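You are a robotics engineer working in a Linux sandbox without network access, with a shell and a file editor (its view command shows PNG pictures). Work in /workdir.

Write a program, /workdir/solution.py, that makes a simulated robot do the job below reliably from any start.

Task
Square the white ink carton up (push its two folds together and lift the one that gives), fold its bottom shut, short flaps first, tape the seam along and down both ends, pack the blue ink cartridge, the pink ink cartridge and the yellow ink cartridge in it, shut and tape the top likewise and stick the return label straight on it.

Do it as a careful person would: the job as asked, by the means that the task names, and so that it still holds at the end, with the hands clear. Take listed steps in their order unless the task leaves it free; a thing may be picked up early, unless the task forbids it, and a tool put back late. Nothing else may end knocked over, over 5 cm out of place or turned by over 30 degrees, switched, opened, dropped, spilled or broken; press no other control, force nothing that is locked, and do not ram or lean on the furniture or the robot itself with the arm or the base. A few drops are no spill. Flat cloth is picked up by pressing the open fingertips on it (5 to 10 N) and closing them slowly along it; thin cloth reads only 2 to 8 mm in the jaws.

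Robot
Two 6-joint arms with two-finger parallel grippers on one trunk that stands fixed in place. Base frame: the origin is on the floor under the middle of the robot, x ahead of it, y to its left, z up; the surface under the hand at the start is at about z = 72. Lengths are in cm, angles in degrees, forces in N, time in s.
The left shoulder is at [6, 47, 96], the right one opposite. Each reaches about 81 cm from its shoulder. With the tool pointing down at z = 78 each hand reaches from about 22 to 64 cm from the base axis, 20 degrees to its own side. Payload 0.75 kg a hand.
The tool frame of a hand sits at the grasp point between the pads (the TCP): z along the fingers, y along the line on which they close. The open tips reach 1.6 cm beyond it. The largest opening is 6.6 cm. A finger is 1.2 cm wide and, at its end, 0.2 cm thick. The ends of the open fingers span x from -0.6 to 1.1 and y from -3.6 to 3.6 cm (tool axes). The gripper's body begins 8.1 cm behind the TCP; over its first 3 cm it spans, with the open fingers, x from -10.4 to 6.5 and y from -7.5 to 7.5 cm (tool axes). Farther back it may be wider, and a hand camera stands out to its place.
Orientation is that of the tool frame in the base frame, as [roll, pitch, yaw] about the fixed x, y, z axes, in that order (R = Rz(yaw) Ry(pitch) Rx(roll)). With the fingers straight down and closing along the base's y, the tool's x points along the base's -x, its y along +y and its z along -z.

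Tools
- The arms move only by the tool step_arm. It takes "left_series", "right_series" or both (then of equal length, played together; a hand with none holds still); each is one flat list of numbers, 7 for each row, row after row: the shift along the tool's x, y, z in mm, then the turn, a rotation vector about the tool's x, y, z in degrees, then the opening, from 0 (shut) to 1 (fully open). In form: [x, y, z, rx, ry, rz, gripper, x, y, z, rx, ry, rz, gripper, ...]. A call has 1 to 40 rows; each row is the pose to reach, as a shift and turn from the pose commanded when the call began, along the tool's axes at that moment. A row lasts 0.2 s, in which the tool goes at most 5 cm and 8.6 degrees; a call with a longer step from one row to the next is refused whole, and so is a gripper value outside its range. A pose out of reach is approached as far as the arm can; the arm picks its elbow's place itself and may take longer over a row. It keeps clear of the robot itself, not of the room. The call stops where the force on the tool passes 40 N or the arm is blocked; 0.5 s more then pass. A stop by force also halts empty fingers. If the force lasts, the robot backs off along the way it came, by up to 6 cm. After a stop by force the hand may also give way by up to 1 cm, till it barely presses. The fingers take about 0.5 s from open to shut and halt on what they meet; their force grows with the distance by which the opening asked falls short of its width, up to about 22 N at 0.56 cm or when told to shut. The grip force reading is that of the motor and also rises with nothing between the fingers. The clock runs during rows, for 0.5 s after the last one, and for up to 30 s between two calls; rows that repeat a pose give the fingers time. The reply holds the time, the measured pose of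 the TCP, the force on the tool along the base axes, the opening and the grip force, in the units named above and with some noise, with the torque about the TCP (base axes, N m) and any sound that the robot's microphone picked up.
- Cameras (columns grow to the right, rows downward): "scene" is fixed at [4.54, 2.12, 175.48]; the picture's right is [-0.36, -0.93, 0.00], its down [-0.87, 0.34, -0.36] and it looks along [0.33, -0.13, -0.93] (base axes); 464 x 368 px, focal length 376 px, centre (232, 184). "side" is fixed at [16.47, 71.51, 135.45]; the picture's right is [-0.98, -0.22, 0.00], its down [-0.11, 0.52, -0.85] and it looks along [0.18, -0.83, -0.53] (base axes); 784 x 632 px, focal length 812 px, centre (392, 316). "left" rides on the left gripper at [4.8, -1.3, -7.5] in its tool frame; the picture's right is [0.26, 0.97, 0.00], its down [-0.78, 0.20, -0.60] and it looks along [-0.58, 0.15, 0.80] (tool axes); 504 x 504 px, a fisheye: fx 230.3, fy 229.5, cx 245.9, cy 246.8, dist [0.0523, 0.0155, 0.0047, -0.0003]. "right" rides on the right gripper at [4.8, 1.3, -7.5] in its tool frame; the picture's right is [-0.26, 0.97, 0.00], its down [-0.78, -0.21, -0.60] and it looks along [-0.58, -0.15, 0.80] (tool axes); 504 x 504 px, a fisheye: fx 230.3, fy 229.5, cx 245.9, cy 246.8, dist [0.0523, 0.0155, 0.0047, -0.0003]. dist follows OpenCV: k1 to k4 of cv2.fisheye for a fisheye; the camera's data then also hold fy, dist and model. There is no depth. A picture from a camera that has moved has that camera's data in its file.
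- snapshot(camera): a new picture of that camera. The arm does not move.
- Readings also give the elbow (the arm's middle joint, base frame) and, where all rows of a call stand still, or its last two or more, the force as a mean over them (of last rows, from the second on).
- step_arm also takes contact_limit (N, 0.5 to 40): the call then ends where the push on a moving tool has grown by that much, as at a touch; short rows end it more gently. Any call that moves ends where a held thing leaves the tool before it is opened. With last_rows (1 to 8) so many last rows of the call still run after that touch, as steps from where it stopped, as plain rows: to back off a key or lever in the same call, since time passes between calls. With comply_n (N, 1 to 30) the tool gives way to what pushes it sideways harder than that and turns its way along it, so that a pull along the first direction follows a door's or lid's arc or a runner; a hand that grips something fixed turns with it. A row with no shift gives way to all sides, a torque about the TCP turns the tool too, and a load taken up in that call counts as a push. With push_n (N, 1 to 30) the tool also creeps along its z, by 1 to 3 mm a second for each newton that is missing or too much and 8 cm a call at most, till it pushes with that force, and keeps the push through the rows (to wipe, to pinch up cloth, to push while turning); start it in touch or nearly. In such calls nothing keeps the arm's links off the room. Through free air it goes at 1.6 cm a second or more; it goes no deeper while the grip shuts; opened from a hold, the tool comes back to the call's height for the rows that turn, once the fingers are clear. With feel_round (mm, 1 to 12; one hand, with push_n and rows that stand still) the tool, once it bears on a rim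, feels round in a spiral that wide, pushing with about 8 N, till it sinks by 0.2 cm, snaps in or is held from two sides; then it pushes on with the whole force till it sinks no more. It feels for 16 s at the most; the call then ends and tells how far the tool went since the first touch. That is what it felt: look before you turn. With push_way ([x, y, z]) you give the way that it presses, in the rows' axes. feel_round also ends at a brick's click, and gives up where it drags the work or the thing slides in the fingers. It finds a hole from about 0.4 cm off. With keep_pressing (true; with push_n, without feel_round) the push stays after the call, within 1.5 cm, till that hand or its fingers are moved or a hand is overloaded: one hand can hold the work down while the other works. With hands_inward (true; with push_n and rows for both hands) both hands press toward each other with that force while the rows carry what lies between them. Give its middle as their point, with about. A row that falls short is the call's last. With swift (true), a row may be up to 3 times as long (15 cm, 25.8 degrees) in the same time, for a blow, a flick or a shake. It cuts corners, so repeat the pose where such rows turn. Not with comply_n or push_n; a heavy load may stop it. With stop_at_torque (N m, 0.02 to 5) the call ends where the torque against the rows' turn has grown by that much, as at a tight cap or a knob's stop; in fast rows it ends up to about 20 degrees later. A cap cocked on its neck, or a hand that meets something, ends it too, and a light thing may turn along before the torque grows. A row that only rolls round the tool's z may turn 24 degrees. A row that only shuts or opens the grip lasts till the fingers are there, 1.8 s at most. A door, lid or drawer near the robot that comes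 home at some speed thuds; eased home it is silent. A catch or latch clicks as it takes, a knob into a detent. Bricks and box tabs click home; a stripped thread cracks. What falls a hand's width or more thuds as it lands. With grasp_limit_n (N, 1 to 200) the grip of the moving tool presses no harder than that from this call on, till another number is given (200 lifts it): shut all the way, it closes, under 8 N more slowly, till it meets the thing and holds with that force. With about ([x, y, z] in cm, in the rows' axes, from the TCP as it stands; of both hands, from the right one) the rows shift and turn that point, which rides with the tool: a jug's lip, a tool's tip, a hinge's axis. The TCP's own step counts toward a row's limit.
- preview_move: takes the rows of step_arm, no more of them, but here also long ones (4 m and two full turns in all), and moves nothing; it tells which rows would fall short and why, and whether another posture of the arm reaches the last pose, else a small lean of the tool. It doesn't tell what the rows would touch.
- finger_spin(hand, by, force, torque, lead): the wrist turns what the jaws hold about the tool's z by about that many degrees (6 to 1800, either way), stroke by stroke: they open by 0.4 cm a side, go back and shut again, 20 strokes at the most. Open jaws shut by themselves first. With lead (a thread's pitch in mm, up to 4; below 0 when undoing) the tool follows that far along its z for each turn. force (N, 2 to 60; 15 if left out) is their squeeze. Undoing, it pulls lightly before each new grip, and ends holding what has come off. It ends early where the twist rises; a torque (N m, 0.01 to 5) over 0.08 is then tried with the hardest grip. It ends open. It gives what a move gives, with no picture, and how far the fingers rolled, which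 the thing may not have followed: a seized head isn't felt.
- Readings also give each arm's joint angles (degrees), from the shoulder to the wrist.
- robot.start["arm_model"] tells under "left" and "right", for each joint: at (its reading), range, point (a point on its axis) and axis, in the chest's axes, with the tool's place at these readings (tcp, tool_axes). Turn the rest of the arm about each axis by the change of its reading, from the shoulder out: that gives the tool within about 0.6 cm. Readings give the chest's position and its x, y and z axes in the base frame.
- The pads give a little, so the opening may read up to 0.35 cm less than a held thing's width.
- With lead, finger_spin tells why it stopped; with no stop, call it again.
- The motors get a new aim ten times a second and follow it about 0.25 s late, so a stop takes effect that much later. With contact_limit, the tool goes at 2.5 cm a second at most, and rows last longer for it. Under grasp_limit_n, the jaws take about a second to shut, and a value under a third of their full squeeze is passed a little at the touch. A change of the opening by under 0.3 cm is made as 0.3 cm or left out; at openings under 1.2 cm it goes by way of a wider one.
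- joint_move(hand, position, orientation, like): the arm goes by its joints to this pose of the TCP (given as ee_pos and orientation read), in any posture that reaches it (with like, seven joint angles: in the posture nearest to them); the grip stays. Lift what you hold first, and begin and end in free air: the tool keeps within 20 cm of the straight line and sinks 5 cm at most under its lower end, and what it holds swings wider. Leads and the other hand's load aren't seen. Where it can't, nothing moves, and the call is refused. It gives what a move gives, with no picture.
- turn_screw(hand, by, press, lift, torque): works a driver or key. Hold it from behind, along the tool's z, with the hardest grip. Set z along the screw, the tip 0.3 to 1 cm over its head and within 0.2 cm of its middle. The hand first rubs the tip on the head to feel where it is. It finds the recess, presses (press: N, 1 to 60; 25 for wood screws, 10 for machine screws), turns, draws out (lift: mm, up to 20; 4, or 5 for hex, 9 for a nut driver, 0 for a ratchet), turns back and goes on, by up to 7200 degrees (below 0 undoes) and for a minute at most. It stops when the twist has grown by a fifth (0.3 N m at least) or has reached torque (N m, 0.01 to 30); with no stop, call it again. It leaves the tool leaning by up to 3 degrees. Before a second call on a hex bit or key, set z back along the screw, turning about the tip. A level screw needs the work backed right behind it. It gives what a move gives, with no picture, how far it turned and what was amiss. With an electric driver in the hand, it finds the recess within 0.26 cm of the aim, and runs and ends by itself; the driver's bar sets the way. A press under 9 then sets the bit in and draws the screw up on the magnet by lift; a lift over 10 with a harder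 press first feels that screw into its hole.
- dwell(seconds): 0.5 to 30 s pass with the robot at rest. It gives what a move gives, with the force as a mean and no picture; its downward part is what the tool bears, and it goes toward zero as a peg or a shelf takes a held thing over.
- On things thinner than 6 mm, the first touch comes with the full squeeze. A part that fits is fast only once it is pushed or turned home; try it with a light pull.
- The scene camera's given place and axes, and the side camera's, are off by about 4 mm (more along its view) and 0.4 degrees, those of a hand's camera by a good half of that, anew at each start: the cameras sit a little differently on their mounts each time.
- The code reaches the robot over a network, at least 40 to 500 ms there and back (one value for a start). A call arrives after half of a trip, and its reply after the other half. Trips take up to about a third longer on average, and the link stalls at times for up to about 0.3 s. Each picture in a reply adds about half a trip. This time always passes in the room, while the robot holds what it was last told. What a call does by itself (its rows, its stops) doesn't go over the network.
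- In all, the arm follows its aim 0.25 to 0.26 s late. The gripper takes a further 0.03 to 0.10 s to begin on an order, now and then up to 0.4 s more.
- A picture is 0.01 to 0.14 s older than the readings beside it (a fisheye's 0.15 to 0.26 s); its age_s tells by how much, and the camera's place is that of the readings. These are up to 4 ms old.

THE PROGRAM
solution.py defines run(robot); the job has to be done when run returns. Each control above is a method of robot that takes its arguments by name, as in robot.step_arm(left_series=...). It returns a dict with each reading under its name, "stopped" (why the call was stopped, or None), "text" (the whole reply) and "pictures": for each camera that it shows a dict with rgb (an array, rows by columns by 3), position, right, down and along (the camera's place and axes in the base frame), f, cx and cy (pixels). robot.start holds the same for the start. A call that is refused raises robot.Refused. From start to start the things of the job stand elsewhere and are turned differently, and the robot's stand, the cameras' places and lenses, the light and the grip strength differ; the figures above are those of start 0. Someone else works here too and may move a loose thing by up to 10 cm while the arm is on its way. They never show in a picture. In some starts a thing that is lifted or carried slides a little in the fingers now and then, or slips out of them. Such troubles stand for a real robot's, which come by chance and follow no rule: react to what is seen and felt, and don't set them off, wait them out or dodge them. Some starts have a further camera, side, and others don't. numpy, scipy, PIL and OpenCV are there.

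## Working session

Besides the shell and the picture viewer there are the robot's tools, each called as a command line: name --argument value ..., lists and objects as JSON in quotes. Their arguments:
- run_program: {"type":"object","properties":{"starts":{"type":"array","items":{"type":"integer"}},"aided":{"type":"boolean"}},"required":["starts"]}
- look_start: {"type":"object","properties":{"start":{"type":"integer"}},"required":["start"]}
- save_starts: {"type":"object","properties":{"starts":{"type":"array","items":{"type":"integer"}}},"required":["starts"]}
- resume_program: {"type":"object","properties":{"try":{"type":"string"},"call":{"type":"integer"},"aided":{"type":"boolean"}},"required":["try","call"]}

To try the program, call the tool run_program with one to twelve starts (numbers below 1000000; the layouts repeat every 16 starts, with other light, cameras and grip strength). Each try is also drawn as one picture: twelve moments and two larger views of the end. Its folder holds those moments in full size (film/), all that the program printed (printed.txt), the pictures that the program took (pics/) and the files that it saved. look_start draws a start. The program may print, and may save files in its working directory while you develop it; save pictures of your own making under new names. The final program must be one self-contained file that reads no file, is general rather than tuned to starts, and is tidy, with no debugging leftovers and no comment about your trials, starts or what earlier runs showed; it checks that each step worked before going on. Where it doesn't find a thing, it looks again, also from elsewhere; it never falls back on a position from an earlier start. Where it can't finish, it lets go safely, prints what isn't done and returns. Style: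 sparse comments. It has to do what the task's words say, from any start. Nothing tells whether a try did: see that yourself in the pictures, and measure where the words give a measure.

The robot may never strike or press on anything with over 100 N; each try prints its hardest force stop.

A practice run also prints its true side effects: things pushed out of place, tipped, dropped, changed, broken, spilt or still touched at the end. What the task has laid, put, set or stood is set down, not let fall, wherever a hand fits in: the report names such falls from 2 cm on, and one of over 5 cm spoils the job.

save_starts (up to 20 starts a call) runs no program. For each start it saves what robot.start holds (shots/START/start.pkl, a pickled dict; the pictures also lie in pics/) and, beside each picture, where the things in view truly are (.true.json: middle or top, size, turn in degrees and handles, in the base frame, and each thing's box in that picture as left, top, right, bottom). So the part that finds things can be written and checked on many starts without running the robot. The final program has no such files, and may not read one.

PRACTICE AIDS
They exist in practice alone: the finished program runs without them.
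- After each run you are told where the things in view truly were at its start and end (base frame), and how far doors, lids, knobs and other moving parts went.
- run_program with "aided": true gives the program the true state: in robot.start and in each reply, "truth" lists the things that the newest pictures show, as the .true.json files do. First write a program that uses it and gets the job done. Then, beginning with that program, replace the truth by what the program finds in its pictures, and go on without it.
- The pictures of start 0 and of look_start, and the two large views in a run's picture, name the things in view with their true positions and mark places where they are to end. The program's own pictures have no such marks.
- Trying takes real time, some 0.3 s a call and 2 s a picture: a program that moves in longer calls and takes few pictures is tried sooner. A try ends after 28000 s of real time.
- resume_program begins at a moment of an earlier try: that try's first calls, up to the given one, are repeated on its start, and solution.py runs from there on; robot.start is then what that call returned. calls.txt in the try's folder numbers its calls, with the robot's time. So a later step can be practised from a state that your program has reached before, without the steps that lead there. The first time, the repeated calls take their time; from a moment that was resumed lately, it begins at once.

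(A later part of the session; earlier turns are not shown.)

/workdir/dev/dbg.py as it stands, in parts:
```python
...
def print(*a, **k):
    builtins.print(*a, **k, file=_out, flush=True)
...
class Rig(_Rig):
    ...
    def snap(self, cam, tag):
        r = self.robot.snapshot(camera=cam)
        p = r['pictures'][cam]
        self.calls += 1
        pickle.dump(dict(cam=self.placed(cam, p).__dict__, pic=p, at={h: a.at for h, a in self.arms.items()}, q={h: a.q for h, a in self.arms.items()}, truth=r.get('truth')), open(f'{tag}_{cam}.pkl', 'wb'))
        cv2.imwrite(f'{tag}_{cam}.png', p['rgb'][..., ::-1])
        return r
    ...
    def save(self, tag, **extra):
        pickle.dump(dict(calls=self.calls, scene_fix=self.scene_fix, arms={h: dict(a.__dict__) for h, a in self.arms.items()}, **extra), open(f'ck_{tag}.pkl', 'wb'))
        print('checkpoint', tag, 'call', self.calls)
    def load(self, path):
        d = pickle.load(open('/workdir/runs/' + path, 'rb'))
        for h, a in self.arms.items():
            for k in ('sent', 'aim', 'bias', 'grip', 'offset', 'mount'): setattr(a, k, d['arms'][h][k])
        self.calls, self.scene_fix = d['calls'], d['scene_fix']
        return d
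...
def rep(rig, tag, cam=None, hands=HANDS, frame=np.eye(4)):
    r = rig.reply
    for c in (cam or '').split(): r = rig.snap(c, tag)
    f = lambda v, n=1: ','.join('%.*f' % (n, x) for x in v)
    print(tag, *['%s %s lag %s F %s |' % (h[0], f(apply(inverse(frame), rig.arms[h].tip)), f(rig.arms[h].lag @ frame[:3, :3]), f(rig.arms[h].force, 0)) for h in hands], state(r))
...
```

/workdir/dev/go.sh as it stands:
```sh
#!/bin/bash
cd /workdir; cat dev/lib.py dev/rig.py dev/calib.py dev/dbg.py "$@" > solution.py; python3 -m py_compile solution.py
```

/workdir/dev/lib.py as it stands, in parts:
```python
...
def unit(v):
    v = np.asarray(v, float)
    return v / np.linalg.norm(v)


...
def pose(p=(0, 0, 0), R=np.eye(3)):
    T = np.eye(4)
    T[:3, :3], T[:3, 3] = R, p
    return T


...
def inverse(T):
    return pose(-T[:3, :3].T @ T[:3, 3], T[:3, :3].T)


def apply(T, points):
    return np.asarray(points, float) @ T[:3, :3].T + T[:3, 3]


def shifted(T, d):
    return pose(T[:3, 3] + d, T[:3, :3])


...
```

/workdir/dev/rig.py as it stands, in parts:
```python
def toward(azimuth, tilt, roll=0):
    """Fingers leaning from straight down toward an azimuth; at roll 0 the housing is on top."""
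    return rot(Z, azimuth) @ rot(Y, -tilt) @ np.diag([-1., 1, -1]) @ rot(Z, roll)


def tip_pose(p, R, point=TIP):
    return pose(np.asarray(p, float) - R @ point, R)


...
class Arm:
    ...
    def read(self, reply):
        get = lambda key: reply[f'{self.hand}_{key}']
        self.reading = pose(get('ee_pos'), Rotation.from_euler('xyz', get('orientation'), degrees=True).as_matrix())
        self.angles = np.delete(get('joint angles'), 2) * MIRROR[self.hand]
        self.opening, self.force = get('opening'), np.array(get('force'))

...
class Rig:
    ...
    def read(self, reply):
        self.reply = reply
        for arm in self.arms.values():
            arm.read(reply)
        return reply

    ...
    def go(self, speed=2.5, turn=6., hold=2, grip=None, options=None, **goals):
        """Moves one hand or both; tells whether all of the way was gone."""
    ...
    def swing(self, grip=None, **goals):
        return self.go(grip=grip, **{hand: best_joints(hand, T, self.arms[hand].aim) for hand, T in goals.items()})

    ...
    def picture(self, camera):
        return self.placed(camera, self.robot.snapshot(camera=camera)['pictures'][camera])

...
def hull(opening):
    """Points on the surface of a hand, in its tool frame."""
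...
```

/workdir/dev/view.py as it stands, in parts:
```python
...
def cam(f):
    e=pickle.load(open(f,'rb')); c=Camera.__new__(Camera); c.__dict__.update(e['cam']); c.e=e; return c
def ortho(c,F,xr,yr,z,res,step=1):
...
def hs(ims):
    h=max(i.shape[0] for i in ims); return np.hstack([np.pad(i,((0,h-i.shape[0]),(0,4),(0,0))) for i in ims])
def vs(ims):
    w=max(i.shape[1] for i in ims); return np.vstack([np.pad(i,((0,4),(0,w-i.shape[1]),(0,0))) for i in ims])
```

View /workdir/start0/pics/000_side.png

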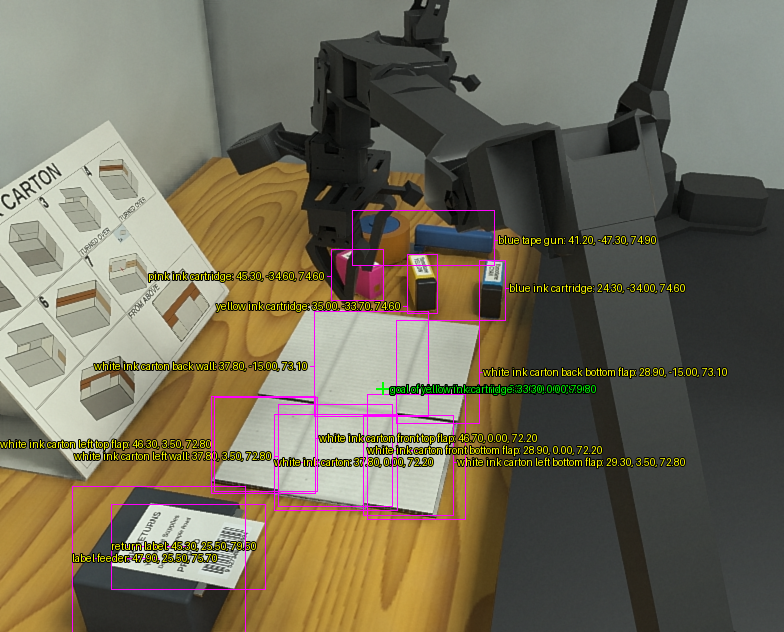

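```bash
cd /workdir; cat dev/e12.py; cat dev/e8.py; ls runs; cat runs/021_start11/out.txt; cat runs/021_start11/printed.txt | tail -40; cat shots/0/pics/*scene*.true.json | python3 -c "
import json,sys
d=json.load(sys.stdin)
for t in (d if isinstance(d,list) else d.get('things',d)): print(t)
"
```

```text
def run(robot):
    rig = Rig(robot)
    rig.load('018_start11/ck_cal.pkl')
    C = flat_frame(rig.snap('scene', 's'))
    RL, RR = toward(-90, 28, -90), toward(90, 31, 90)
    PL = lambda y, z: C @ tip_pose([-3.9, y, z], RL)
    PR = lambda y, z: C @ tip_pose([-4.1, y, z], RR)
    R = lambda t, c=None: rep(rig, t, c, frame=C)
    rig.swing(left=PL(12.5, 12), right=PR(-27.3, 12), grip={'left': 0, 'right': 0})
    rig.go(left=PL(12.5, 2), right=PR(-27.3, 2), speed=1.5)
    rig.learn(*HANDS)
    rig.go(left=PL(12.5, 0), right=PR(-27.3, .3), speed=.6)
    R('a0', 'left right')
    rig.go(left=PL(11.4, 0), right=PR(-26.2, .3), speed=.4)
    R('a1')
    for d in (.4, .8, 1.2, 1.6, 2, 2.5, 3):
        rig.go(left=PL(11.4 - min(d, 1) * .6, -.1), right=PR(-26.2 + d, .3 + d * .8), speed=.4)
        R('d%.1f' % d)
    R('a3', 'left right side')
    rig.save('sq')
def run(robot):
    rig = Rig(robot)
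    rig.load('018_start8/ck_cal.pkl')
    C = flat_frame(rig.snap('scene', 's'))
    RL, RR = toward(-5, 30, 90), toward(90, 30, 90)
    PL = lambda x, z: C @ tip_pose([x, 0, z], RL)
    PR = lambda y, z: C @ tip_pose([-8.5, y, z], RR)
    R = lambda t, c=None: rep(rig, t, c, frame=C)
    rig.swing(left=PL(-14, 12), right=PR(-27.5, 12), grip={'left': 0, 'right': 0})
    rig.go(left=PL(-14, 3), right=PR(-27.5, 3), speed=1.5)
    R('hover')
    rig.go(left=PL(-14, -.3), right=PR(-27.5, -.3), speed=.6)
    R('a0')
    z0 = apply(inverse(C), rig.left.tip)[2]
    z1 = apply(inverse(C), rig.right.tip)[2]
    rig.go(left=PL(-14, z0 + .7), right=PR(-27.5, z1 + .2), speed=.4)
    R('up')
    rig.go(left=PL(-11.8, z0 + .7), speed=.4)
    R('in', 'left')
    rig.go(left=PL(-11.8, z0 - .6), speed=.4)
    R('pin', 'left')
    rig.go(right=PR(-25.5, z1 + .2), speed=.4)
    R('under', 'right')
    for a in (5, 10, 15, 25, 35, 45):
        rig.go(right=PR(-11 - 14 * math.cos(math.radians(a)), z1 + 14 * math.sin(math.radians(a))), speed=.6)
        R('a%d' % a)
    R('a3', 'left right side')
    rig.save('a45')
    rig.go(right=PR(-27, 10), speed=1)
    R('free')
    rig.read(robot.dwell(seconds=5))
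    R('free5', 'side')
002_start0
003_start0
003_start2
004_start0
005_start0
006_start0
007_start0
008_start0
009_start0
010_start14
011_start0
012_start3
013_start21
013_start42
014_start10
015_start10
016_start8
017_start0
017_start8
018_start0
018_start11
018_start8
019_start8
020_start8
021_start11
  !! near right yellow ink cartridge 0.1
  !! near right yellow ink cartridge -0.3
a0 l -3.8,12.5,0.1 lag -0.1,0.0,-0.1 F -0,0,2 | r -4.1,-27.3,0.1 lag 0.0,0.0,0.2 F -0,-0,0 |  C=[47.8, 0.0, 72.2]/-90/0 LW=2
  !! near right yellow ink cartridge -0.2
a1 l -3.8,11.4,0.2 lag -0.1,-0.0,-0.2 F 1,-1,0 | r -4.1,-26.2,0.2 lag -0.0,-0.0,0.1 F -0,-0,-0 |  C=[47.8, 0.0, 72.2]/-90/0 LW=2
  !! near right yellow ink cartridge -0.2
d0.4 l -3.8,11.3,0.1 lag -0.1,-0.1,-0.2 F -3,3,4 | r -4.0,-26.0,0.3 lag -0.1,0.2,0.3 F 4,-2,-2 |  C=[48.0, 0.2, 72.2]/-90/0 LW=2
  !! near right yellow ink cartridge 0.1
d0.8 l -3.6,11.3,0.1 lag -0.3,-0.4,-0.2 F 1,3,1 | r -4.0,-26.0,0.6 lag -0.1,0.6,0.4 F 3,-5,-3 |  C=[48.2, 0.2, 72.3]/-91/1 LW=2
d1.2 l -3.5,11.4,0.1 lag -0.4,-0.6,-0.2 F -2,8,0 | r -3.8,-25.9,0.9 lag -0.3,0.9,0.4 F 3,-7,-1 |  C=[48.3, 0.3, 72.4]/-90/1 LW=2
d1.6 l -3.3,11.6,0.1 lag -0.6,-0.8,-0.2 F -2,10,2 | r -4.0,-25.7,1.0 lag -0.1,1.1,0.6 F -4,-9,-1 |  C=[48.3, 0.4, 72.4]/-91/1 LW=2
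d2.0 l -3.3,11.6,0.1 lag -0.6,-0.8,-0.2 F -1,10,5 | r -3.8,-25.7,1.2 lag -0.3,1.5,0.7 F 0,-12,-1 |  C=[48.4, 0.5, 72.5]/-91/2 LW=2
d2.5 l -3.2,11.7,0.1 lag -0.7,-0.9,-0.2 F -2,12,6 | r -3.7,-25.5,1.5 lag -0.4,1.8,0.8 F 3,-15,-1 |  C=[48.5, 0.6, 72.6]/-91/2 LW=2
d3.0 l -3.1,11.9,0.1 lag -0.8,-1.1,-0.2 F -2,14,8 | r -3.6,-25.4,1.8 lag -0.5,2.2,0.9 F 2,-18,0 |  C=[48.6, 0.8, 72.7]/-91/3 LW=2
a3 l -3.1,11.9,0.1 lag -0.8,-1.1,-0.2 F -2,14,8 | r -3.6,-25.4,1.8 lag -0.5,2.2,0.9 F 2,-18,0 |  C=[48.6, 0.8, 72.7]/-91/3 LW=2
checkpoint sq call 44
{'name': 'white ink carton', 'centre': [37.8, 0.0, 72.2], 'size': [22.0, 10.1, 0.4], 'yaw': -90.0, 'tilt': 0, 'foot_top_z': [72.0, 72.3]}
{'name': 'blue ink cartridge', 'centre': [24.3, -34.0, 74.6], 'size': [3.0, 9.0, 5.2], 'yaw': 3.0, 'tilt': 0, 'foot_top_z': [72.0, 77.2], 'box': [309, 195, 345, 220]}
{'name': 'white ink carton inside', 'top': [33.3, 0.0, 79.8], 'size': [20.8, 13.8], 'yaw': -90.0}
{'name': 'pink ink cartridge', 'centre': [45.3, -34.6, 74.6], 'size': [3.0, 9.0, 5.2], 'yaw': -123.0, 'tilt': 0, 'foot_top_z': [72.0, 77.2], 'box': [289, 127, 304, 162]}
{'name': 'yellow ink cartridge', 'centre': [35.0, -33.7, 74.6], 'size': [3.0, 9.0, 5.2], 'yaw': 21.0, 'tilt': 0, 'foot_top_z': [72.0, 77.2], 'box': [294, 159, 325, 190]}
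{'name': 'return label', 'centre': [45.3, 25.5, 79.5], 'size': [7.6, 11.4, 0.0], 'yaw': -90.0, 'tilt': 0, 'foot_top_z': [79.4, 79.6], 'box': [76, 185, 105, 216]}
{'name': 'white ink carton left wall', 'centre': [37.8, 3.5, 72.8], 'moves': 'turns', 'axis': [-1.0, 0.0, 0.0], 'pivot': [37.8, -4.0, 72.9], 'now': 2.0, 'shut_open': [90.0, 0.0], 'box': [154, 189, 215, 238]}
{'name': 'white ink carton left bottom flap', 'centre': [29.3, 3.5, 72.8], 'handles': [[26.3, 1.1, 72.9]], 'moves': 'turns', 'axis': [0.0, -1.0, 0.03], 'pivot': [33.1, 3.5, 72.8], 'now': 0.0, 'shut_open': [90.0, 0.0], 'box': [166, 219, 224, 263]}
{'name': 'white ink carton front bottom flap', 'centre': [28.9, 0.0, 72.2], 'handles': [[25.9, 3.6, 72.2]], 'moves': 'turns', 'axis': [0.0, 1.0, 0.0], 'pivot': [32.7, 0.0, 72.2], 'now': 0.0, 'shut_open': [90.0, 0.0], 'box': [175, 220, 248, 264]}
{'name': 'white ink carton left top flap', 'centre': [46.3, 3.5, 72.8], 'handles': [[49.3, 3.5, 72.8]], 'moves': 'turns', 'axis': [0.0, 1.0, -0.03], 'pivot': [42.5, 3.5, 72.8], 'now': 0.0, 'shut_open': [90.0, 0.0], 'box': [152, 174, 203, 206]}
{'name': 'blue tape gun', 'centre': [41.2, -47.3, 74.9], 'size': [30.7, 12.5, 5.8], 'yaw': -2.0, 'tilt': 0, 'foot_top_z': [72.0, 77.8], 'handles': [[31.7, -48.7, 74.9]], 'box': [318, 118, 375, 187]}
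{'name': 'white ink carton front top flap', 'centre': [46.7, 0.0, 72.2], 'handles': [[49.7, 0.0, 72.2]], 'moves': 'turns', 'axis': [0.0, -1.0, 0.0], 'pivot': [42.9, 0.0, 72.2], 'now': 0.0, 'shut_open': [90.0, 0.0]}
{'name': 'white ink carton right bottom flap', 'centre': [29.3, -18.5, 72.4], 'handles': [[26.3, -16.1, 72.4]], 'moves': 'turns', 'axis': [0.0, 1.0, -0.03], 'pivot': [33.1, -18.5, 72.4], 'now': -0.0, 'shut_open': [90.0, 0.0]}
{'name': 'white ink carton back wall', 'centre': [37.8, -15.0, 73.1], 'moves': 'turns', 'axis': [-1.0, 0.0, 0.0], 'pivot': [37.8, -26.0, 72.9], 'now': 178.0, 'shut_open': [90.0, 0.0], 'box': [203, 162, 288, 220]}
{'name': 'white ink carton back bottom flap', 'centre': [28.9, -15.0, 73.1], 'handles': [[25.9, -18.6, 73.1]], 'moves': 'turns', 'axis': [0.0, -1.0, 0.0], 'pivot': [32.7, -15.0, 73.1], 'now': 0.0, 'shut_open': [90.0, 0.0], 'box': [217, 193, 298, 244]}
{'name': 'label feeder', 'centre': [47.9, 25.5, 75.7], 'size': [12.0, 11.8, 7.5], 'yaw': -90.0, 'tilt': 0, 'foot_top_z': [72.0, 79.5], 'box': [66, 175, 126, 224]}
```

```bash
cd /workdir; cat > dev/e13.py <<'E'
def run(robot):
    rig = Rig(robot)
    rig.load('021_start11/ck_sq.pkl')
    rig.ignore = ('yellow ink cartridge',)
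    C = pose([47.8, 0, 72])
    RL, RR = toward(-90, 28, -90), toward(90, 31, 90)
    PL = lambda y, z: C @ tip_pose([-3.9, y, z], RL)
    PR = lambda y, z: C @ tip_pose([-4.1, y, z], RR)
    def R(t, c=None):
        rep(rig, t, c, frame=C)
        print('    wall', [x['now'] for x in rig.reply['truth'] if x['name'].endswith('wall')])
    for d in (.5, 1, 1.5, 2, 2.5, 3, 3.5, 4):
        ok = rig.go(left=PL(10.8 - d * .5, -.1), right=PR(-23.2 + d * .8, 2.7 + d * .6), speed=.4)
        R('d%.1f' % d)
        if not ok: break
    R('a3', 'side')
    rig.save('sq')
E
dev/go.sh dev/e13.py; cat dev/last.sh
```

```text
#!/bin/bash
ls -d /workdir/runs/* | sort -V | tail -1
```

resume_program --try "021_start11" --call 44 --aided true

```text
start 11: the program ran to its end; ended at 89 s after 6 calls; force stops 1, the hardest at 40 N; side effects: ink carton is still touched; ink carton right is still touched; ink carton left is still touched; picture: runs/022_start11/film.png
truly, at the start (base frame, cm): blue ink cartridge middle [34.3, -34.0, 74.6], turned 3.0 degrees; white ink carton inside top [43.3, 0.0, 79.8], turned -90.0 degrees; pink ink cartridge middle [56.4, -33.7, 74.6], turned -82.0 degrees; yellow ink cartridge middle [47.7, -34.0, 74.6], turned 2.0 degrees; return label middle [55.3, 25.5, 79.5], turned -90.0 degrees; white ink carton left bottom flap middle [39.3, 3.5, 72.8], turned to 0.0 degrees (shut 90.0, open 0.0); white ink carton front bottom flap middle [38.9, 0.0, 72.2], turned to 0.0 degrees (shut 90.0, open 0.0); white ink carton left wall middle [47.8, 3.5, 72.8], turned to 2.0 degrees (shut 90.0, open 0.0); white ink carton right bottom flap middle [39.3, -18.5, 72.4], turned to -0.0 degrees (shut 90.0, open 0.0); white ink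 carton back bottom flap middle [38.9, -15.0, 73.1], turned to 0.0 degrees (shut 90.0, open 0.0); white ink carton left top flap middle [56.3, 3.5, 72.8], turned to 0.0 degrees (shut 90.0, open 0.0); white ink carton right wall middle [47.8, -18.5, 72.4], turned to 2.0 degrees (shut 90.0, open 0.0); white ink carton back wall middle [47.8, -15.0, 73.1], turned to 178.0 degrees (shut 90.0, open 0.0); white ink carton front top flap middle [56.7, 0.0, 72.2], turned to 0.0 degrees (shut 90.0, open 0.0); blue tape gun middle [51.2, -47.3, 74.9], turned -2.0 degrees; label feeder middle [57.9, 25.5, 75.7], turned -90.0 degrees
truly, at the end (base frame, cm): blue ink cartridge middle [34.3, -34.0, 74.6], turned 3.0 degrees; white ink carton inside top [44.7, 1.3, 80.4], turned -90.0 degrees; pink ink cartridge middle [56.4, -33.7, 74.6], turned -82.0 degrees; yellow ink cartridge middle [48.2, -34.0, 74.6], turned -1.0 degrees; return label middle [55.3, 25.5, 79.5], turned -90.0 degrees; white ink carton left wall middle [49.2, 4.6, 73.8], turned to 6.5 degrees (shut 90.0, open 0.0); white ink carton left bottom flap middle [40.7, 4.6, 73.8], turned to -0.0 degrees (shut 90.0, open 0.0); white ink carton right bottom flap middle [40.7, -17.5, 74.5], turned to -0.0 degrees (shut 90.0, open 0.0); white ink carton back wall middle [49.2, -13.8, 75.6], turned to 173.5 degrees (shut 90.0, open 0.0); white ink carton front bottom flap middle [40.3, 0.9, 72.8], turned to 0.2 degrees (shut 90.0, open 0.0); white ink carton back bottom flap middle [40.3, -13.8, 75.6], turned to -0.0 degrees (shut 90.0, open 0.0); white ink carton left top flap middle [57.7, 4.6, 73.8], turned to -0.0 degrees (shut 90.0, open 0.0); white ink carton right top flap middle [57.7, -17.4, 74.6], turned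 to -0.0 degrees (shut 90.0, open 0.0); white ink carton front top flap middle [58.1, 1.0, 72.8], turned to 0.0 degrees (shut 90.0, open 0.0); white ink carton back top flap middle [58.1, -13.8, 75.6], turned to -0.0 degrees (shut 90.0, open 0.0); label feeder middle [57.9, 25.5, 75.7], turned -90.0 degrees
truly, parts that move: white ink carton left bottom flap turns from 90 (shut) to 0 (open) degrees: 0 at the start, 0 to 0 on the way, -0 at the end; white ink carton front bottom flap turns from 90 (shut) to 0 (open) degrees: 0 at the start, 0 to 0.2 on the way, 0.2 at the end; white ink carton left wall turns from 90 (shut) to 0 (open) degrees: 2 at the start, 2 to 13.4 on the way, 6.5 at the end; white ink carton right bottom flap turns from 90 (shut) to 0 (open) degrees: -0 at the start, -0 to -0 on the way, -0 at the end; white ink carton back bottom flap turns from 90 (shut) to 0 (open) degrees: 0 at the start, 0 to 0 on the way, -0 at the end; white ink carton left top flap turns from 90 (shut) to 0 (open) degrees: 0 at the start, 0 to 0 on the way, -0 at the end; white ink carton right wall turns from 90 (shut) to 0 (open) degrees: 2 at the start, 2 to 2 on the way, 2 at the end; white ink carton back wall turns from 90 (shut) to 0 (open) degrees: 178 at the start, 166.7 to 178 on the way, 173.5 at the end
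```

```bash
cd /workdir; dev/last.sh
```

```text
/workdir/runs/022_start11
```

```bash
cd /workdir; echo 'cat $(ls -d /workdir/runs/* | sort -V | tail -1)/out.txt' > dev/o.sh; chmod +x dev/o.sh; dev/o.sh
```

```text
d0.5 l -3.0,11.9,0.1 lag -0.9,-1.4,-0.2 F -4,16,10 | r -3.4,-25.3,2.1 lag -0.7,2.5,0.9 F 3,-19,-2 |  LW=2
    wall [2.0, 178.0]
d1.0 l -3.0,12.0,0.1 lag -0.9,-1.7,-0.2 F -7,19,12 | r -3.2,-25.2,2.4 lag -0.9,2.8,0.9 F 3,-22,-0 |  LW=2
    wall [2.0, 178.0]
d1.5 l -2.9,12.0,0.1 lag -1.0,-1.9,-0.2 F -5,21,11 | r -3.1,-25.0,2.8 lag -1.0,3.0,0.8 F -2,-27,2 |  LW=12
    wall [12.1, 167.9]
d2.0 l -2.7,11.9,0.1 lag -1.2,-2.1,-0.2 F -7,26,11 | r -2.8,-25.0,3.1 lag -1.3,3.4,0.8 F -1,-26,2 |  LW=13
    wall [13.4, 166.7]
  !! 49 ['stopped in row 3 (left hand): the force on the tool passed its limit at 40 N (the readings are from after the stop); the commanded pose is now the measured one']
d2.5 l -2.7,11.9,0.1 lag -0.0,0.0,-0.0 F -1,2,5 | r -2.6,-25.2,3.3 lag 0.0,-0.0,-0.0 F 0,-2,0 |  LW=7
    wall [6.8, 173.2]
a3 l -2.7,11.9,0.1 lag -0.0,0.0,-0.0 F -1,2,5 | r -2.6,-25.2,3.3 lag 0.0,-0.0,-0.0 F 0,-2,0 |  LW=6
    wall [6.8, 173.2]
checkpoint sq call 50
```

View /workdir/runs/022_start11/a3_side.png

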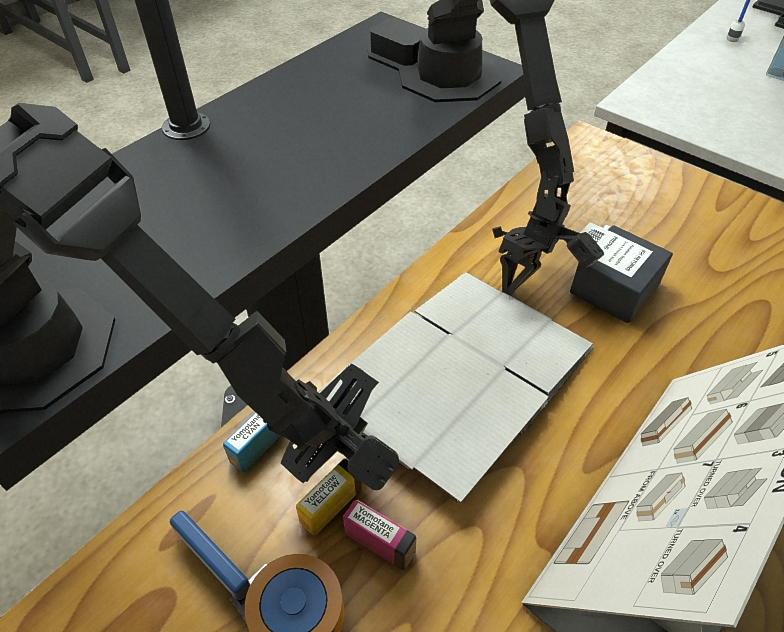

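```bash
cd /workdir; cat > dev/e13.py <<'E'
def run(robot):
    rig = Rig(robot)
    rig.load('022_start11/ck_sq.pkl')
    rig.ignore = ('yellow ink cartridge',)
    C = pose([47.8, 0, 72])
    RL, RR = toward(-90, 28, -90), toward(90, 31, 90)
    PL = lambda y, z: C @ tip_pose([-2.7, y, z], RL)
    PR = lambda y, z: C @ tip_pose([-2.6, y, z], RR)
    def R(t, c=None):
        rep(rig, t, c, frame=C)
    arc = lambda a, r=15: PR(-10 - r * math.cos(math.radians(a)), .2 + r * math.sin(math.radians(a)))
    for a, r in ((15, 14.6), (20, 14.5), (30, 14.4), (45, 14), (60, 14)):
        ok = rig.go(left=PL(11.7, 0), right=arc(a, r), speed=.8)
        R('a%d' % a, 'scene')
        if not ok: break
    rig.save('a60')
    R('a3', 'side')
    for a in (50, 40, 30, 20):
        rig.go(right=arc(a, 14), speed=.8)
        R('b%d' % a, 'scene')
E
dev/go.sh dev/e13.py
```

```text
(no output)
```

resume_program --try "022_start11" --call 50 --aided true

```text
start 11: the program ran to its end; ended at 112 s after 19 calls; force stops 1, the hardest at 40 N; side effects: ink carton is still touched; ink carton right is still touched; ink carton left is still touched; picture: runs/023_start11/film.png
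truly, at the start (base frame, cm): blue ink cartridge middle [34.3, -34.0, 74.6], turned 3.0 degrees; white ink carton inside top [43.3, 0.0, 79.8], turned -90.0 degrees; pink ink cartridge middle [56.4, -33.7, 74.6], turned -82.0 degrees; yellow ink cartridge middle [47.7, -34.0, 74.6], turned 2.0 degrees; return label middle [55.3, 25.5, 79.5], turned -90.0 degrees; white ink carton left bottom flap middle [39.3, 3.5, 72.8], turned to 0.0 degrees (shut 90.0, open 0.0); white ink carton front bottom flap middle [38.9, 0.0, 72.2], turned to 0.0 degrees (shut 90.0, open 0.0); white ink carton left wall middle [47.8, 3.5, 72.8], turned to 2.0 degrees (shut 90.0, open 0.0); white ink carton right bottom flap middle [39.3, -18.5, 72.4], turned to -0.0 degrees (shut 90.0, open 0.0); white ink carton back bottom flap middle [38.9, -15.0, 73.1], turned to 0.0 degrees (shut 90.0, open 0.0); white ink carton left top flap middle [56.3, 3.5, 72.8], turned to 0.0 degrees (shut 90.0, open 0.0); white ink carton right wall middle [47.8, -18.5, 72.4], turned to 2.0 degrees (shut 90.0, open 0.0); white ink carton back wall middle [47.8, -15.0, 73.1], turned to 178.0 degrees (shut 90.0, open 0.0); white ink carton front top flap middle [56.7, 0.0, 72.2], turned to 0.0 degrees (shut 90.0, open 0.0); blue tape gun middle [51.2, -47.3, 74.9], turned -2.0 degrees; label feeder middle [57.9, 25.5, 75.7], turned -90.0 degrees
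truly, at the end (base frame, cm): white ink carton middle [49.7, 1.2, 72.2], turned -90.0 degrees; blue ink cartridge middle [34.3, -34.0, 74.6], turned 3.0 degrees; white ink carton inside top [45.2, 1.2, 79.8], turned -90.0 degrees; pink ink cartridge middle [56.4, -33.7, 74.6], turned -82.0 degrees; yellow ink cartridge middle [48.2, -34.0, 74.6], turned -1.0 degrees; return label middle [55.3, 25.5, 79.5], turned -90.0 degrees; white ink carton left wall middle [49.6, 5.5, 75.8], turned to 26.0 degrees (shut 90.0, open 0.0); white ink carton right wall middle [49.8, -16.6, 75.5], turned to 26.0 degrees (shut 90.0, open 0.0); white ink carton left bottom flap middle [41.1, 5.5, 75.8], turned to -0.0 degrees (shut 90.0, open 0.0); white ink carton right bottom flap middle [41.3, -16.7, 75.5], turned to -0.0 degrees (shut 90.0, open 0.0); white ink carton back wall middle [49.7, -12.3, 79.1], turned to 154.0 degrees (shut 90.0, open 0.0); white ink carton back bottom flap middle [40.9, -12.3, 79.1], turned to -0.0 degrees (shut 90.0, open 0.0); white ink carton front bottom flap middle [40.8, 1.1, 72.2], turned to 0.2 degrees (shut 90.0, open 0.0); white ink carton left top flap middle [58.1, 5.6, 75.8], turned to -0.0 degrees (shut 90.0, open 0.0); white ink carton right top flap middle [58.3, -16.6, 75.5], turned to -0.0 degrees (shut 90.0, open 0.0); white ink carton front top flap middle [58.5, 1.2, 72.2], turned to 0.1 degrees (shut 90.0, open 0.0)
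truly, parts that move: white ink carton left bottom flap turns from 90 (shut) to 0 (open) degrees: 0 at the start, 0 to 0 on the way, -0 at the end; white ink carton front bottom flap turns from 90 (shut) to 0 (open) degrees: 0 at the start, 0 to 0.2 on the way, 0.2 at the end; white ink carton left wall turns from 90 (shut) to 0 (open) degrees: 2 at the start, 2 to 62.7 on the way, 26 at the end; white ink carton right bottom flap turns from 90 (shut) to 0 (open) degrees: -0 at the start, -0 to -0 on the way, -0 at the end; white ink carton back bottom flap turns from 90 (shut) to 0 (open) degrees: 0 at the start, 0 to 0 on the way, -0 at the end; white ink carton left top flap turns from 90 (shut) to 0 (open) degrees: 0 at the start, 0 to 0 on the way, -0 at the end; white ink carton right wall turns from 90 (shut) to 0 (open) degrees: 2 at the start, 2 to 62.7 on the way, 26 at the end; white ink carton back wall turns from 90 (shut) to 0 (open) degrees: 178 at the start, 117.3 to 178 on the way, 154 at the end
```

```bash
cd /workdir; dev/o.sh
```

```text
a15 l -2.3,12.4,0.1 lag -0.4,-0.7,-0.1 F -4,6,2 | r -2.5,-24.7,3.6 lag -0.1,0.5,0.4 F -0,-5,-1 |  C=[49.5, 1.4, 72.9]/-90/4 LW=6
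a20 l -2.2,12.4,0.1 lag -0.5,-0.7,-0.1 F -4,8,3 | r -2.5,-24.5,4.7 lag -0.1,0.8,0.5 F 1,-8,-1 |  C=[49.6, 1.5, 73.2]/-90/5 LW=6
a30 l -1.8,12.8,0.1 lag -0.9,-1.1,-0.1 F -1,10,3 | r -2.3,-23.7,7.0 lag -0.3,1.2,0.4 F 0,-10,0 |  C=[49.9, 1.9, 73.9]/-91/9 LW=6
a45 l -1.8,12.8,0.1 lag -0.9,-1.1,-0.1 F -1,10,4 | r -2.2,-20.6,10.1 lag -0.4,0.7,-0.0 F -1,-8,4 |  C=[49.9, 1.7, 72.2]/-91/0 LW=44
a60 l -2.1,12.5,0.2 lag -0.6,-0.8,-0.2 F -0,4,0 | r -2.3,-17.2,12.6 lag -0.3,0.2,-0.3 F 1,-2,2 |  C=[49.7, 1.2, 72.2]/-90/0 LW=63
checkpoint a60 call 60
a3 l -2.1,12.5,0.2 lag -0.6,-0.8,-0.2 F -0,4,0 | r -2.3,-17.2,12.6 lag -0.3,0.2,-0.3 F 1,-2,2 |  C=[49.7, 1.2, 72.2]/-90/0 LW=63
b50 l -2.2,12.3,0.1 lag -0.5,-0.6,-0.1 F -1,3,1 | r -2.5,-19.0,10.9 lag -0.1,0.0,-0.0 F -1,-1,-1 |  C=[49.6, 1.1, 72.2]/-90/0 LW=55
b40 l -2.2,12.2,0.1 lag -0.5,-0.5,-0.1 F -0,3,0 | r -2.4,-20.8,9.1 lag -0.2,0.1,0.1 F 1,-3,1 |  C=[49.6, 1.1, 72.2]/-90/0 LW=45
b30 l -2.2,12.2,0.1 lag -0.5,-0.5,-0.1 F -0,3,1 | r -2.5,-22.5,7.0 lag -0.1,0.4,0.2 F -1,-4,2 |  C=[49.6, 1.1, 72.2]/-90/0 LW=35
b20 l -2.2,12.2,0.1 lag -0.5,-0.5,-0.1 F -1,4,1 | r -2.3,-23.6,5.0 lag -0.3,0.4,0.0 F 0,-4,0 |  C=[49.7, 1.2, 72.2]/-90/0 LW=26
```

```bash
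cd /workdir; ls -lt v | head -50; ls runs/00[2-9]*/ | head -120; cat dev/view.py dev/sheet.py dev/ik.py
```

```text
total 14888
-rw-r--r-- 1 agent agent  719519 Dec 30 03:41 a.png
-rw-r--r-- 1 agent agent  116460 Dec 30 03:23 m_right.png
-rw-r--r-- 1 agent agent   36320 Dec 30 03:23 m_left.png
-rw-r--r-- 1 agent agent 2457587 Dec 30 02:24 b.png
-rw-r--r-- 1 agent agent 1399444 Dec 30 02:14 l.png
-rw-r--r-- 1 agent agent 3103176 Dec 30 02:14 sides1.png
-rw-r--r-- 1 agent agent 2926588 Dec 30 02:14 sides0.png
-rw-r--r-- 1 agent agent 2237231 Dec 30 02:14 scenes1.png
-rw-r--r-- 1 agent agent 2235979 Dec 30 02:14 scenes0.png
runs/002_start0/:
calls.txt
film
film.png
pics
printed.txt
solution.py

runs/003_start0/:
calls.txt
film
film.png
log.pkl
p0_left.pkl
p0_left.png
p0_right.pkl
p0_right.png
p10_left.pkl
p10_left.png
p10_right.pkl
p10_right.png
p11_left.pkl
p11_left.png
p11_right.pkl
p11_right.png
p12_left.pkl
p12_left.png
p12_right.pkl
p12_right.png
p13_left.pkl
p13_left.png
p13_right.pkl
p13_right.png
p1_left.pkl
p1_left.png
p1_right.pkl
p1_right.png
p2_left.pkl
p2_left.png
p2_right.pkl
p2_right.png
p3_left.pkl
p3_left.png
p3_right.pkl
p3_right.png
p4_left.pkl
p4_left.png
p4_right.pkl
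p4_right.png
p5_left.pkl
p5_left.png
p5_right.pkl
p5_right.png
p6_left.pkl
p6_left.png
p6_right.pkl
p6_right.png
p7_left.pkl
p7_left.png
p7_right.pkl
p7_right.png
p8_left.pkl
p8_left.png
p8_right.pkl
p8_right.png
p9_left.pkl
p9_left.png
p9_right.pkl
p9_right.png
pics
printed.txt
solution.py

runs/003_start2/:
calls.txt
film
film.png
log.pkl
p0_left.pkl
p0_left.png
p0_right.pkl
p0_right.png
p10_left.pkl
p10_left.png
p10_right.pkl
p10_right.png
p11_left.pkl
p11_left.png
p11_right.pkl
p11_right.png
p12_left.pkl
p12_left.png
p12_right.pkl
p12_right.png
p13_left.pkl
p13_left.png
p13_right.pkl
p13_right.png
p1_left.pkl
p1_left.png
p1_right.pkl
p1_right.png
p2_left.pkl
p2_left.png
p2_right.pkl
p2_right.png
p3_left.pkl
p3_left.png
p3_right.pkl
p3_right.png
p4_left.pkl
p4_left.png
p4_right.pkl
p4_right.png
p5_left.pkl
p5_left.png
p5_right.pkl
p5_right.png
p6_left.pkl
p6_left.png
exec(open('/workdir/dev/ik.py').read())
import pickle,glob
def cam(f):
    e=pickle.load(open(f,'rb')); c=Camera.__new__(Camera); c.__dict__.update(e['cam']); c.e=e; return c
def ortho(c,F,xr,yr,z,res,step=1):
    gx,gy=np.meshgrid(np.arange(xr[1],xr[0],-1/res),np.arange(yr[1],yr[0],-1/res),indexing='ij')
    im=c.sample(apply(F,np.dstack([gx,gy,np.full_like(gx,z)])))[...,::-1].copy()
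    for y in range(int(np.ceil(yr[0])),int(yr[1])+1):
        if y%step: continue
        u=int(round((yr[1]-y)*res)); cv2.line(im,(u,0),(u,14),(255,0,0),1); cv2.putText(im,str(y),(u+2,24),0,.4,(255,0,0))
        for x in range(int(np.ceil(xr[0])),int(xr[1])+1):
            if x%step==0: cv2.circle(im,(u,int(round((xr[1]-x)*res))),1,(0,0,255),-1)
    for x in range(int(np.ceil(xr[0])),int(xr[1])+1):
        if x%step==0: cv2.putText(im,str(x),(2,int(round((xr[1]-x)*res))),0,.4,(255,0,0))
    return im
def hs(ims):
    h=max(i.shape[0] for i in ims); return np.hstack([np.pad(i,((0,h-i.shape[0]),(0,4),(0,0))) for i in ims])
def vs(ims):
    w=max(i.shape[1] for i in ims); return np.vstack([np.pad(i,((0,4),(0,w-i.shape[1]),(0,0))) for i in ims])
import sys,glob,os,cv2,numpy as np
# usage: sheet.py out cols scale files...
out,cols,h=sys.argv[1],int(sys.argv[2]),int(sys.argv[3])
fs=sys.argv[4:]
ims=[]
for f in fs:
    im=cv2.imread(f); s=h/im.shape[0]
    im=cv2.resize(im,None,fx=s,fy=s,interpolation=cv2.INTER_CUBIC if s>1 else cv2.INTER_AREA)
    cv2.putText(im,os.path.basename(f)[:-4],(3,14),0,0.5,(0,255,255),1)
    ims.append(im)
w=max(i.shape[1] for i in ims); hh=max(i.shape[0] for i in ims)
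rows=(len(ims)+cols-1)//cols
W=np.zeros((rows*hh,cols*w,3),np.uint8)
for k,i in enumerate(ims): W[k//cols*hh:k//cols*hh+i.shape[0],k%cols*w:k%cols*w+i.shape[1]]=i
cv2.imwrite(out,W)
import sys
exec(open('/workdir/dev/lib.py').read()+open('/workdir/dev/rig.py').read())
np.set_printoptions(precision=1,suppress=True,linewidth=200)
HOME={'left':np.array([-55.2,32.3,58.7,0,89.8,-55.3]),'right':np.array([26.1,-6.2,113.6,0,73.2,26])}
def ik(h,T,tag=''):
    q=best_joints(h,T,HOME[h]); print(tag,h,q,'spare %.1f'%solve_joints(h,T,q)[1],'OVER' if overrun(q).any() else '')
    return q
```

```bash
cd /workdir; cat > dev/e14.py <<'E'
def look_pose(arm, cam_in_hand, eye, at, up):
    along = unit(np.asarray(at, float) - eye)
    down = unit(-np.asarray(up, float) + along * np.dot(up, along))
    return pose(eye, np.column_stack([np.cross(down, along), down, along])) @ inverse(cam_in_hand)
def run(robot):
    rig = Rig(robot)
    rig.load('018_start0/ck_cal.pkl')
    c = rig.picture('right')
    M = inverse(rig.right.at) @ c.T
    print(M)
    views = [([53, -51, 92], [53, -51, 75], X), ([45, -48, 98], [45, -48, 75], X), ([33, -48, 94], [33, -48, 75], X)]
    for k, (e, a, u) in enumerate(views):
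        T = look_pose(rig.right, M, np.array(e, float), a, u)
        print(k, apply(T, hull(1)).min(0))
        rig.swing(right=T)
        rig.snap('right', 'v%d' % k)
    for k, (p, R) in enumerate([([55, -58, 81], toward(60, 0)), ([61, -52, 81], toward(160, 0)), ([55, -45, 84], toward(-90, 0)), ([61, -52, 75], toward(0, 0)), ([52, -59, 75], toward(-90, 0))]):
        T = tip_pose(p, R)
        rig.swing(right=shifted(T, Z * 8))
        rig.go(right=T)
        rig.snap('right', 'w%d' % k)
        rig.go(right=shifted(T, Z * 8))
E
dev/go.sh dev/e14.py
```

```text
(no output)
```

resume_program --try "018_start0" --call 27 --aided false

```text
start 0: the program ran to its end; ended at 127 s after 29 calls; force stops 0; side effects: none; picture: runs/024_start0/film.png
truly, at the start (base frame, cm): white ink carton middle [37.8, 0.0, 72.2], turned -90.0 degrees; blue ink cartridge middle [24.3, -34.0, 74.6], turned 3.0 degrees; white ink carton inside top [33.3, 0.0, 79.8], turned -90.0 degrees; pink ink cartridge middle [45.3, -34.6, 74.6], turned -123.0 degrees; yellow ink cartridge middle [35.0, -33.7, 74.6], turned 21.0 degrees; return label middle [45.3, 25.5, 79.5], turned -90.0 degrees; white ink carton left wall middle [37.8, 3.5, 72.8], turned to 2.0 degrees (shut 90.0, open 0.0); white ink carton left bottom flap middle [29.3, 3.5, 72.8], turned to 0.0 degrees (shut 90.0, open 0.0); white ink carton front bottom flap middle [28.9, 0.0, 72.2], turned to 0.0 degrees (shut 90.0, open 0.0); white ink carton left top flap middle [46.3, 3.5, 72.8], turned to 0.0 degrees (shut 90.0, open 0.0); blue tape gun middle [41.2, -47.3, 74.9], turned -2.0 degrees; white ink carton front top flap middle [46.7, 0.0, 72.2], turned to 0.0 degrees (shut 90.0, open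 0.0); white ink carton right bottom flap middle [29.3, -18.5, 72.4], turned to -0.0 degrees (shut 90.0, open 0.0); white ink carton back wall middle [37.8, -15.0, 73.1], turned to 178.0 degrees (shut 90.0, open 0.0); white ink carton back bottom flap middle [28.9, -15.0, 73.1], turned to 0.0 degrees (shut 90.0, open 0.0); label feeder middle [47.9, 25.5, 75.7], turned -90.0 degrees
truly, at the end (base frame, cm): white ink carton middle [37.8, 0.0, 72.2], turned -90.0 degrees; blue ink cartridge middle [24.3, -34.0, 74.6], turned 3.0 degrees; white ink carton inside top [33.3, 0.0, 79.8], turned -90.0 degrees; pink ink cartridge middle [45.3, -34.6, 74.6], turned -123.0 degrees; yellow ink cartridge middle [35.0, -33.7, 74.6], turned 21.0 degrees; return label middle [45.3, 25.5, 79.5], turned -90.0 degrees; blue tape gun middle [41.2, -47.3, 74.9], turned -2.0 degrees
truly, parts that move: white ink carton left wall turns from 90 (shut) to 0 (open) degrees: 2 at the start, 2 to 2 on the way, 2 at the end; white ink carton left bottom flap turns from 90 (shut) to 0 (open) degrees: 0 at the start, 0 to 0 on the way, 0 at the end; white ink carton front bottom flap turns from 90 (shut) to 0 (open) degrees: 0 at the start, 0 to 0 on the way, 0 at the end; white ink carton left top flap turns from 90 (shut) to 0 (open) degrees: 0 at the start, 0 to 0 on the way, 0 at the end; white ink carton front top flap turns from 90 (shut) to 0 (open) degrees: 0 at the start, 0 to 0 on the way, 0 at the end; white ink carton right bottom flap turns from 90 (shut) to 0 (open) degrees: -0 at the start, -0 to -0 on the way, -0 at the end; white ink carton back wall turns from 90 (shut) to 0 (open) degrees: 178 at the start, 178 to 178 on the way, 178 at the end; white ink carton back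 bottom flap turns from 90 (shut) to 0 (open) degrees: 0 at the start, 0 to 0 on the way, 0 at the end
```

```bash
cd /workdir; dev/o.sh; d=$(dev/last.sh); python3 dev/sheet.py v/a.png 3 504 $d/v?_right.png $d/w?_right.png
```

```text
[[-0.26 -0.77 -0.58  4.81]
 [ 0.97 -0.21 -0.15  1.74]
 [-0.   -0.6   0.8  -7.6 ]
 [ 0.    0.    0.    1.  ]]
0 [ 36.44 -58.32  80.93]
1 [ 28.44 -55.32  86.93]
2 [ 16.44 -55.32  82.93]
  !! limits right [ -2.11 -10.91 134.38 -11.85  -6.55 158.61] [ -1.19   0.48 160.23   5.61   8.06 175.2 ]
  !! limits right [-12.27 -10.91  71.54 -11.85  -6.55 -72.27] [ -2.11  32.79 160.23   0.    75.67 175.2 ]
```

View /workdir/v/a.png

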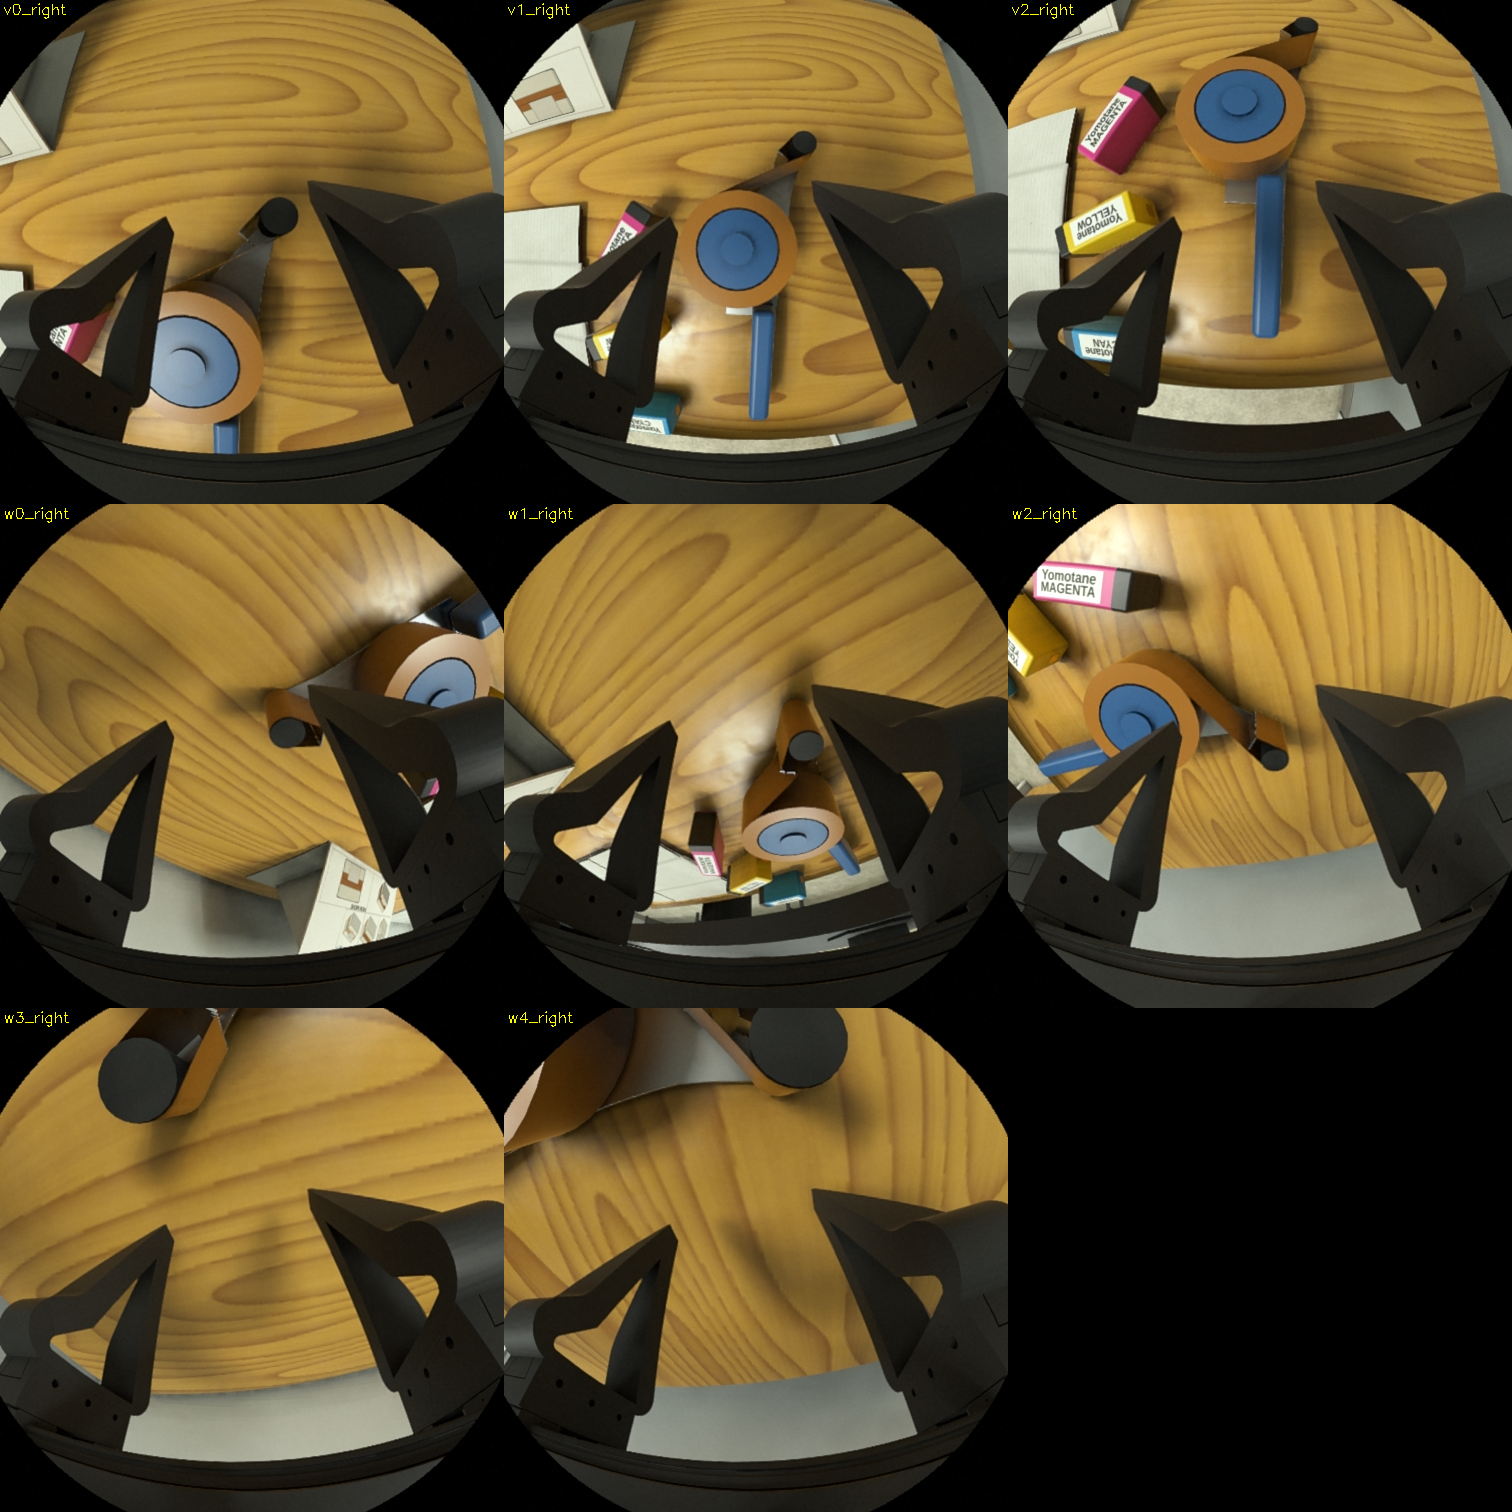

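```bash
cd /workdir; cat > /tmp/a.py <<'E'
exec(open('/workdir/dev/view.py').read())
d='/workdir/runs/024_start0/'
I=np.eye(4)
a=ortho(cam(d+'v0_right.pkl'),I,(38,59),(-57,-39),77.3,36)
b=ortho(cam(d+'w2_right.pkl'),I,(49,59),(-57,-47),77.3,60)
c=ortho(cam(d+'w3_right.pkl'),I,(49,59),(-57,-47),77.3,60)
e=ortho(cam(d+'v2_right.pkl'),I,(23,44),(-55,-42),76.7,36)
cv2.imwrite('/workdir/v/a.png',vs([hs([a,e]),hs([b,c])]))
E
python3 /tmp/a.py
```

```text
(no output)
```

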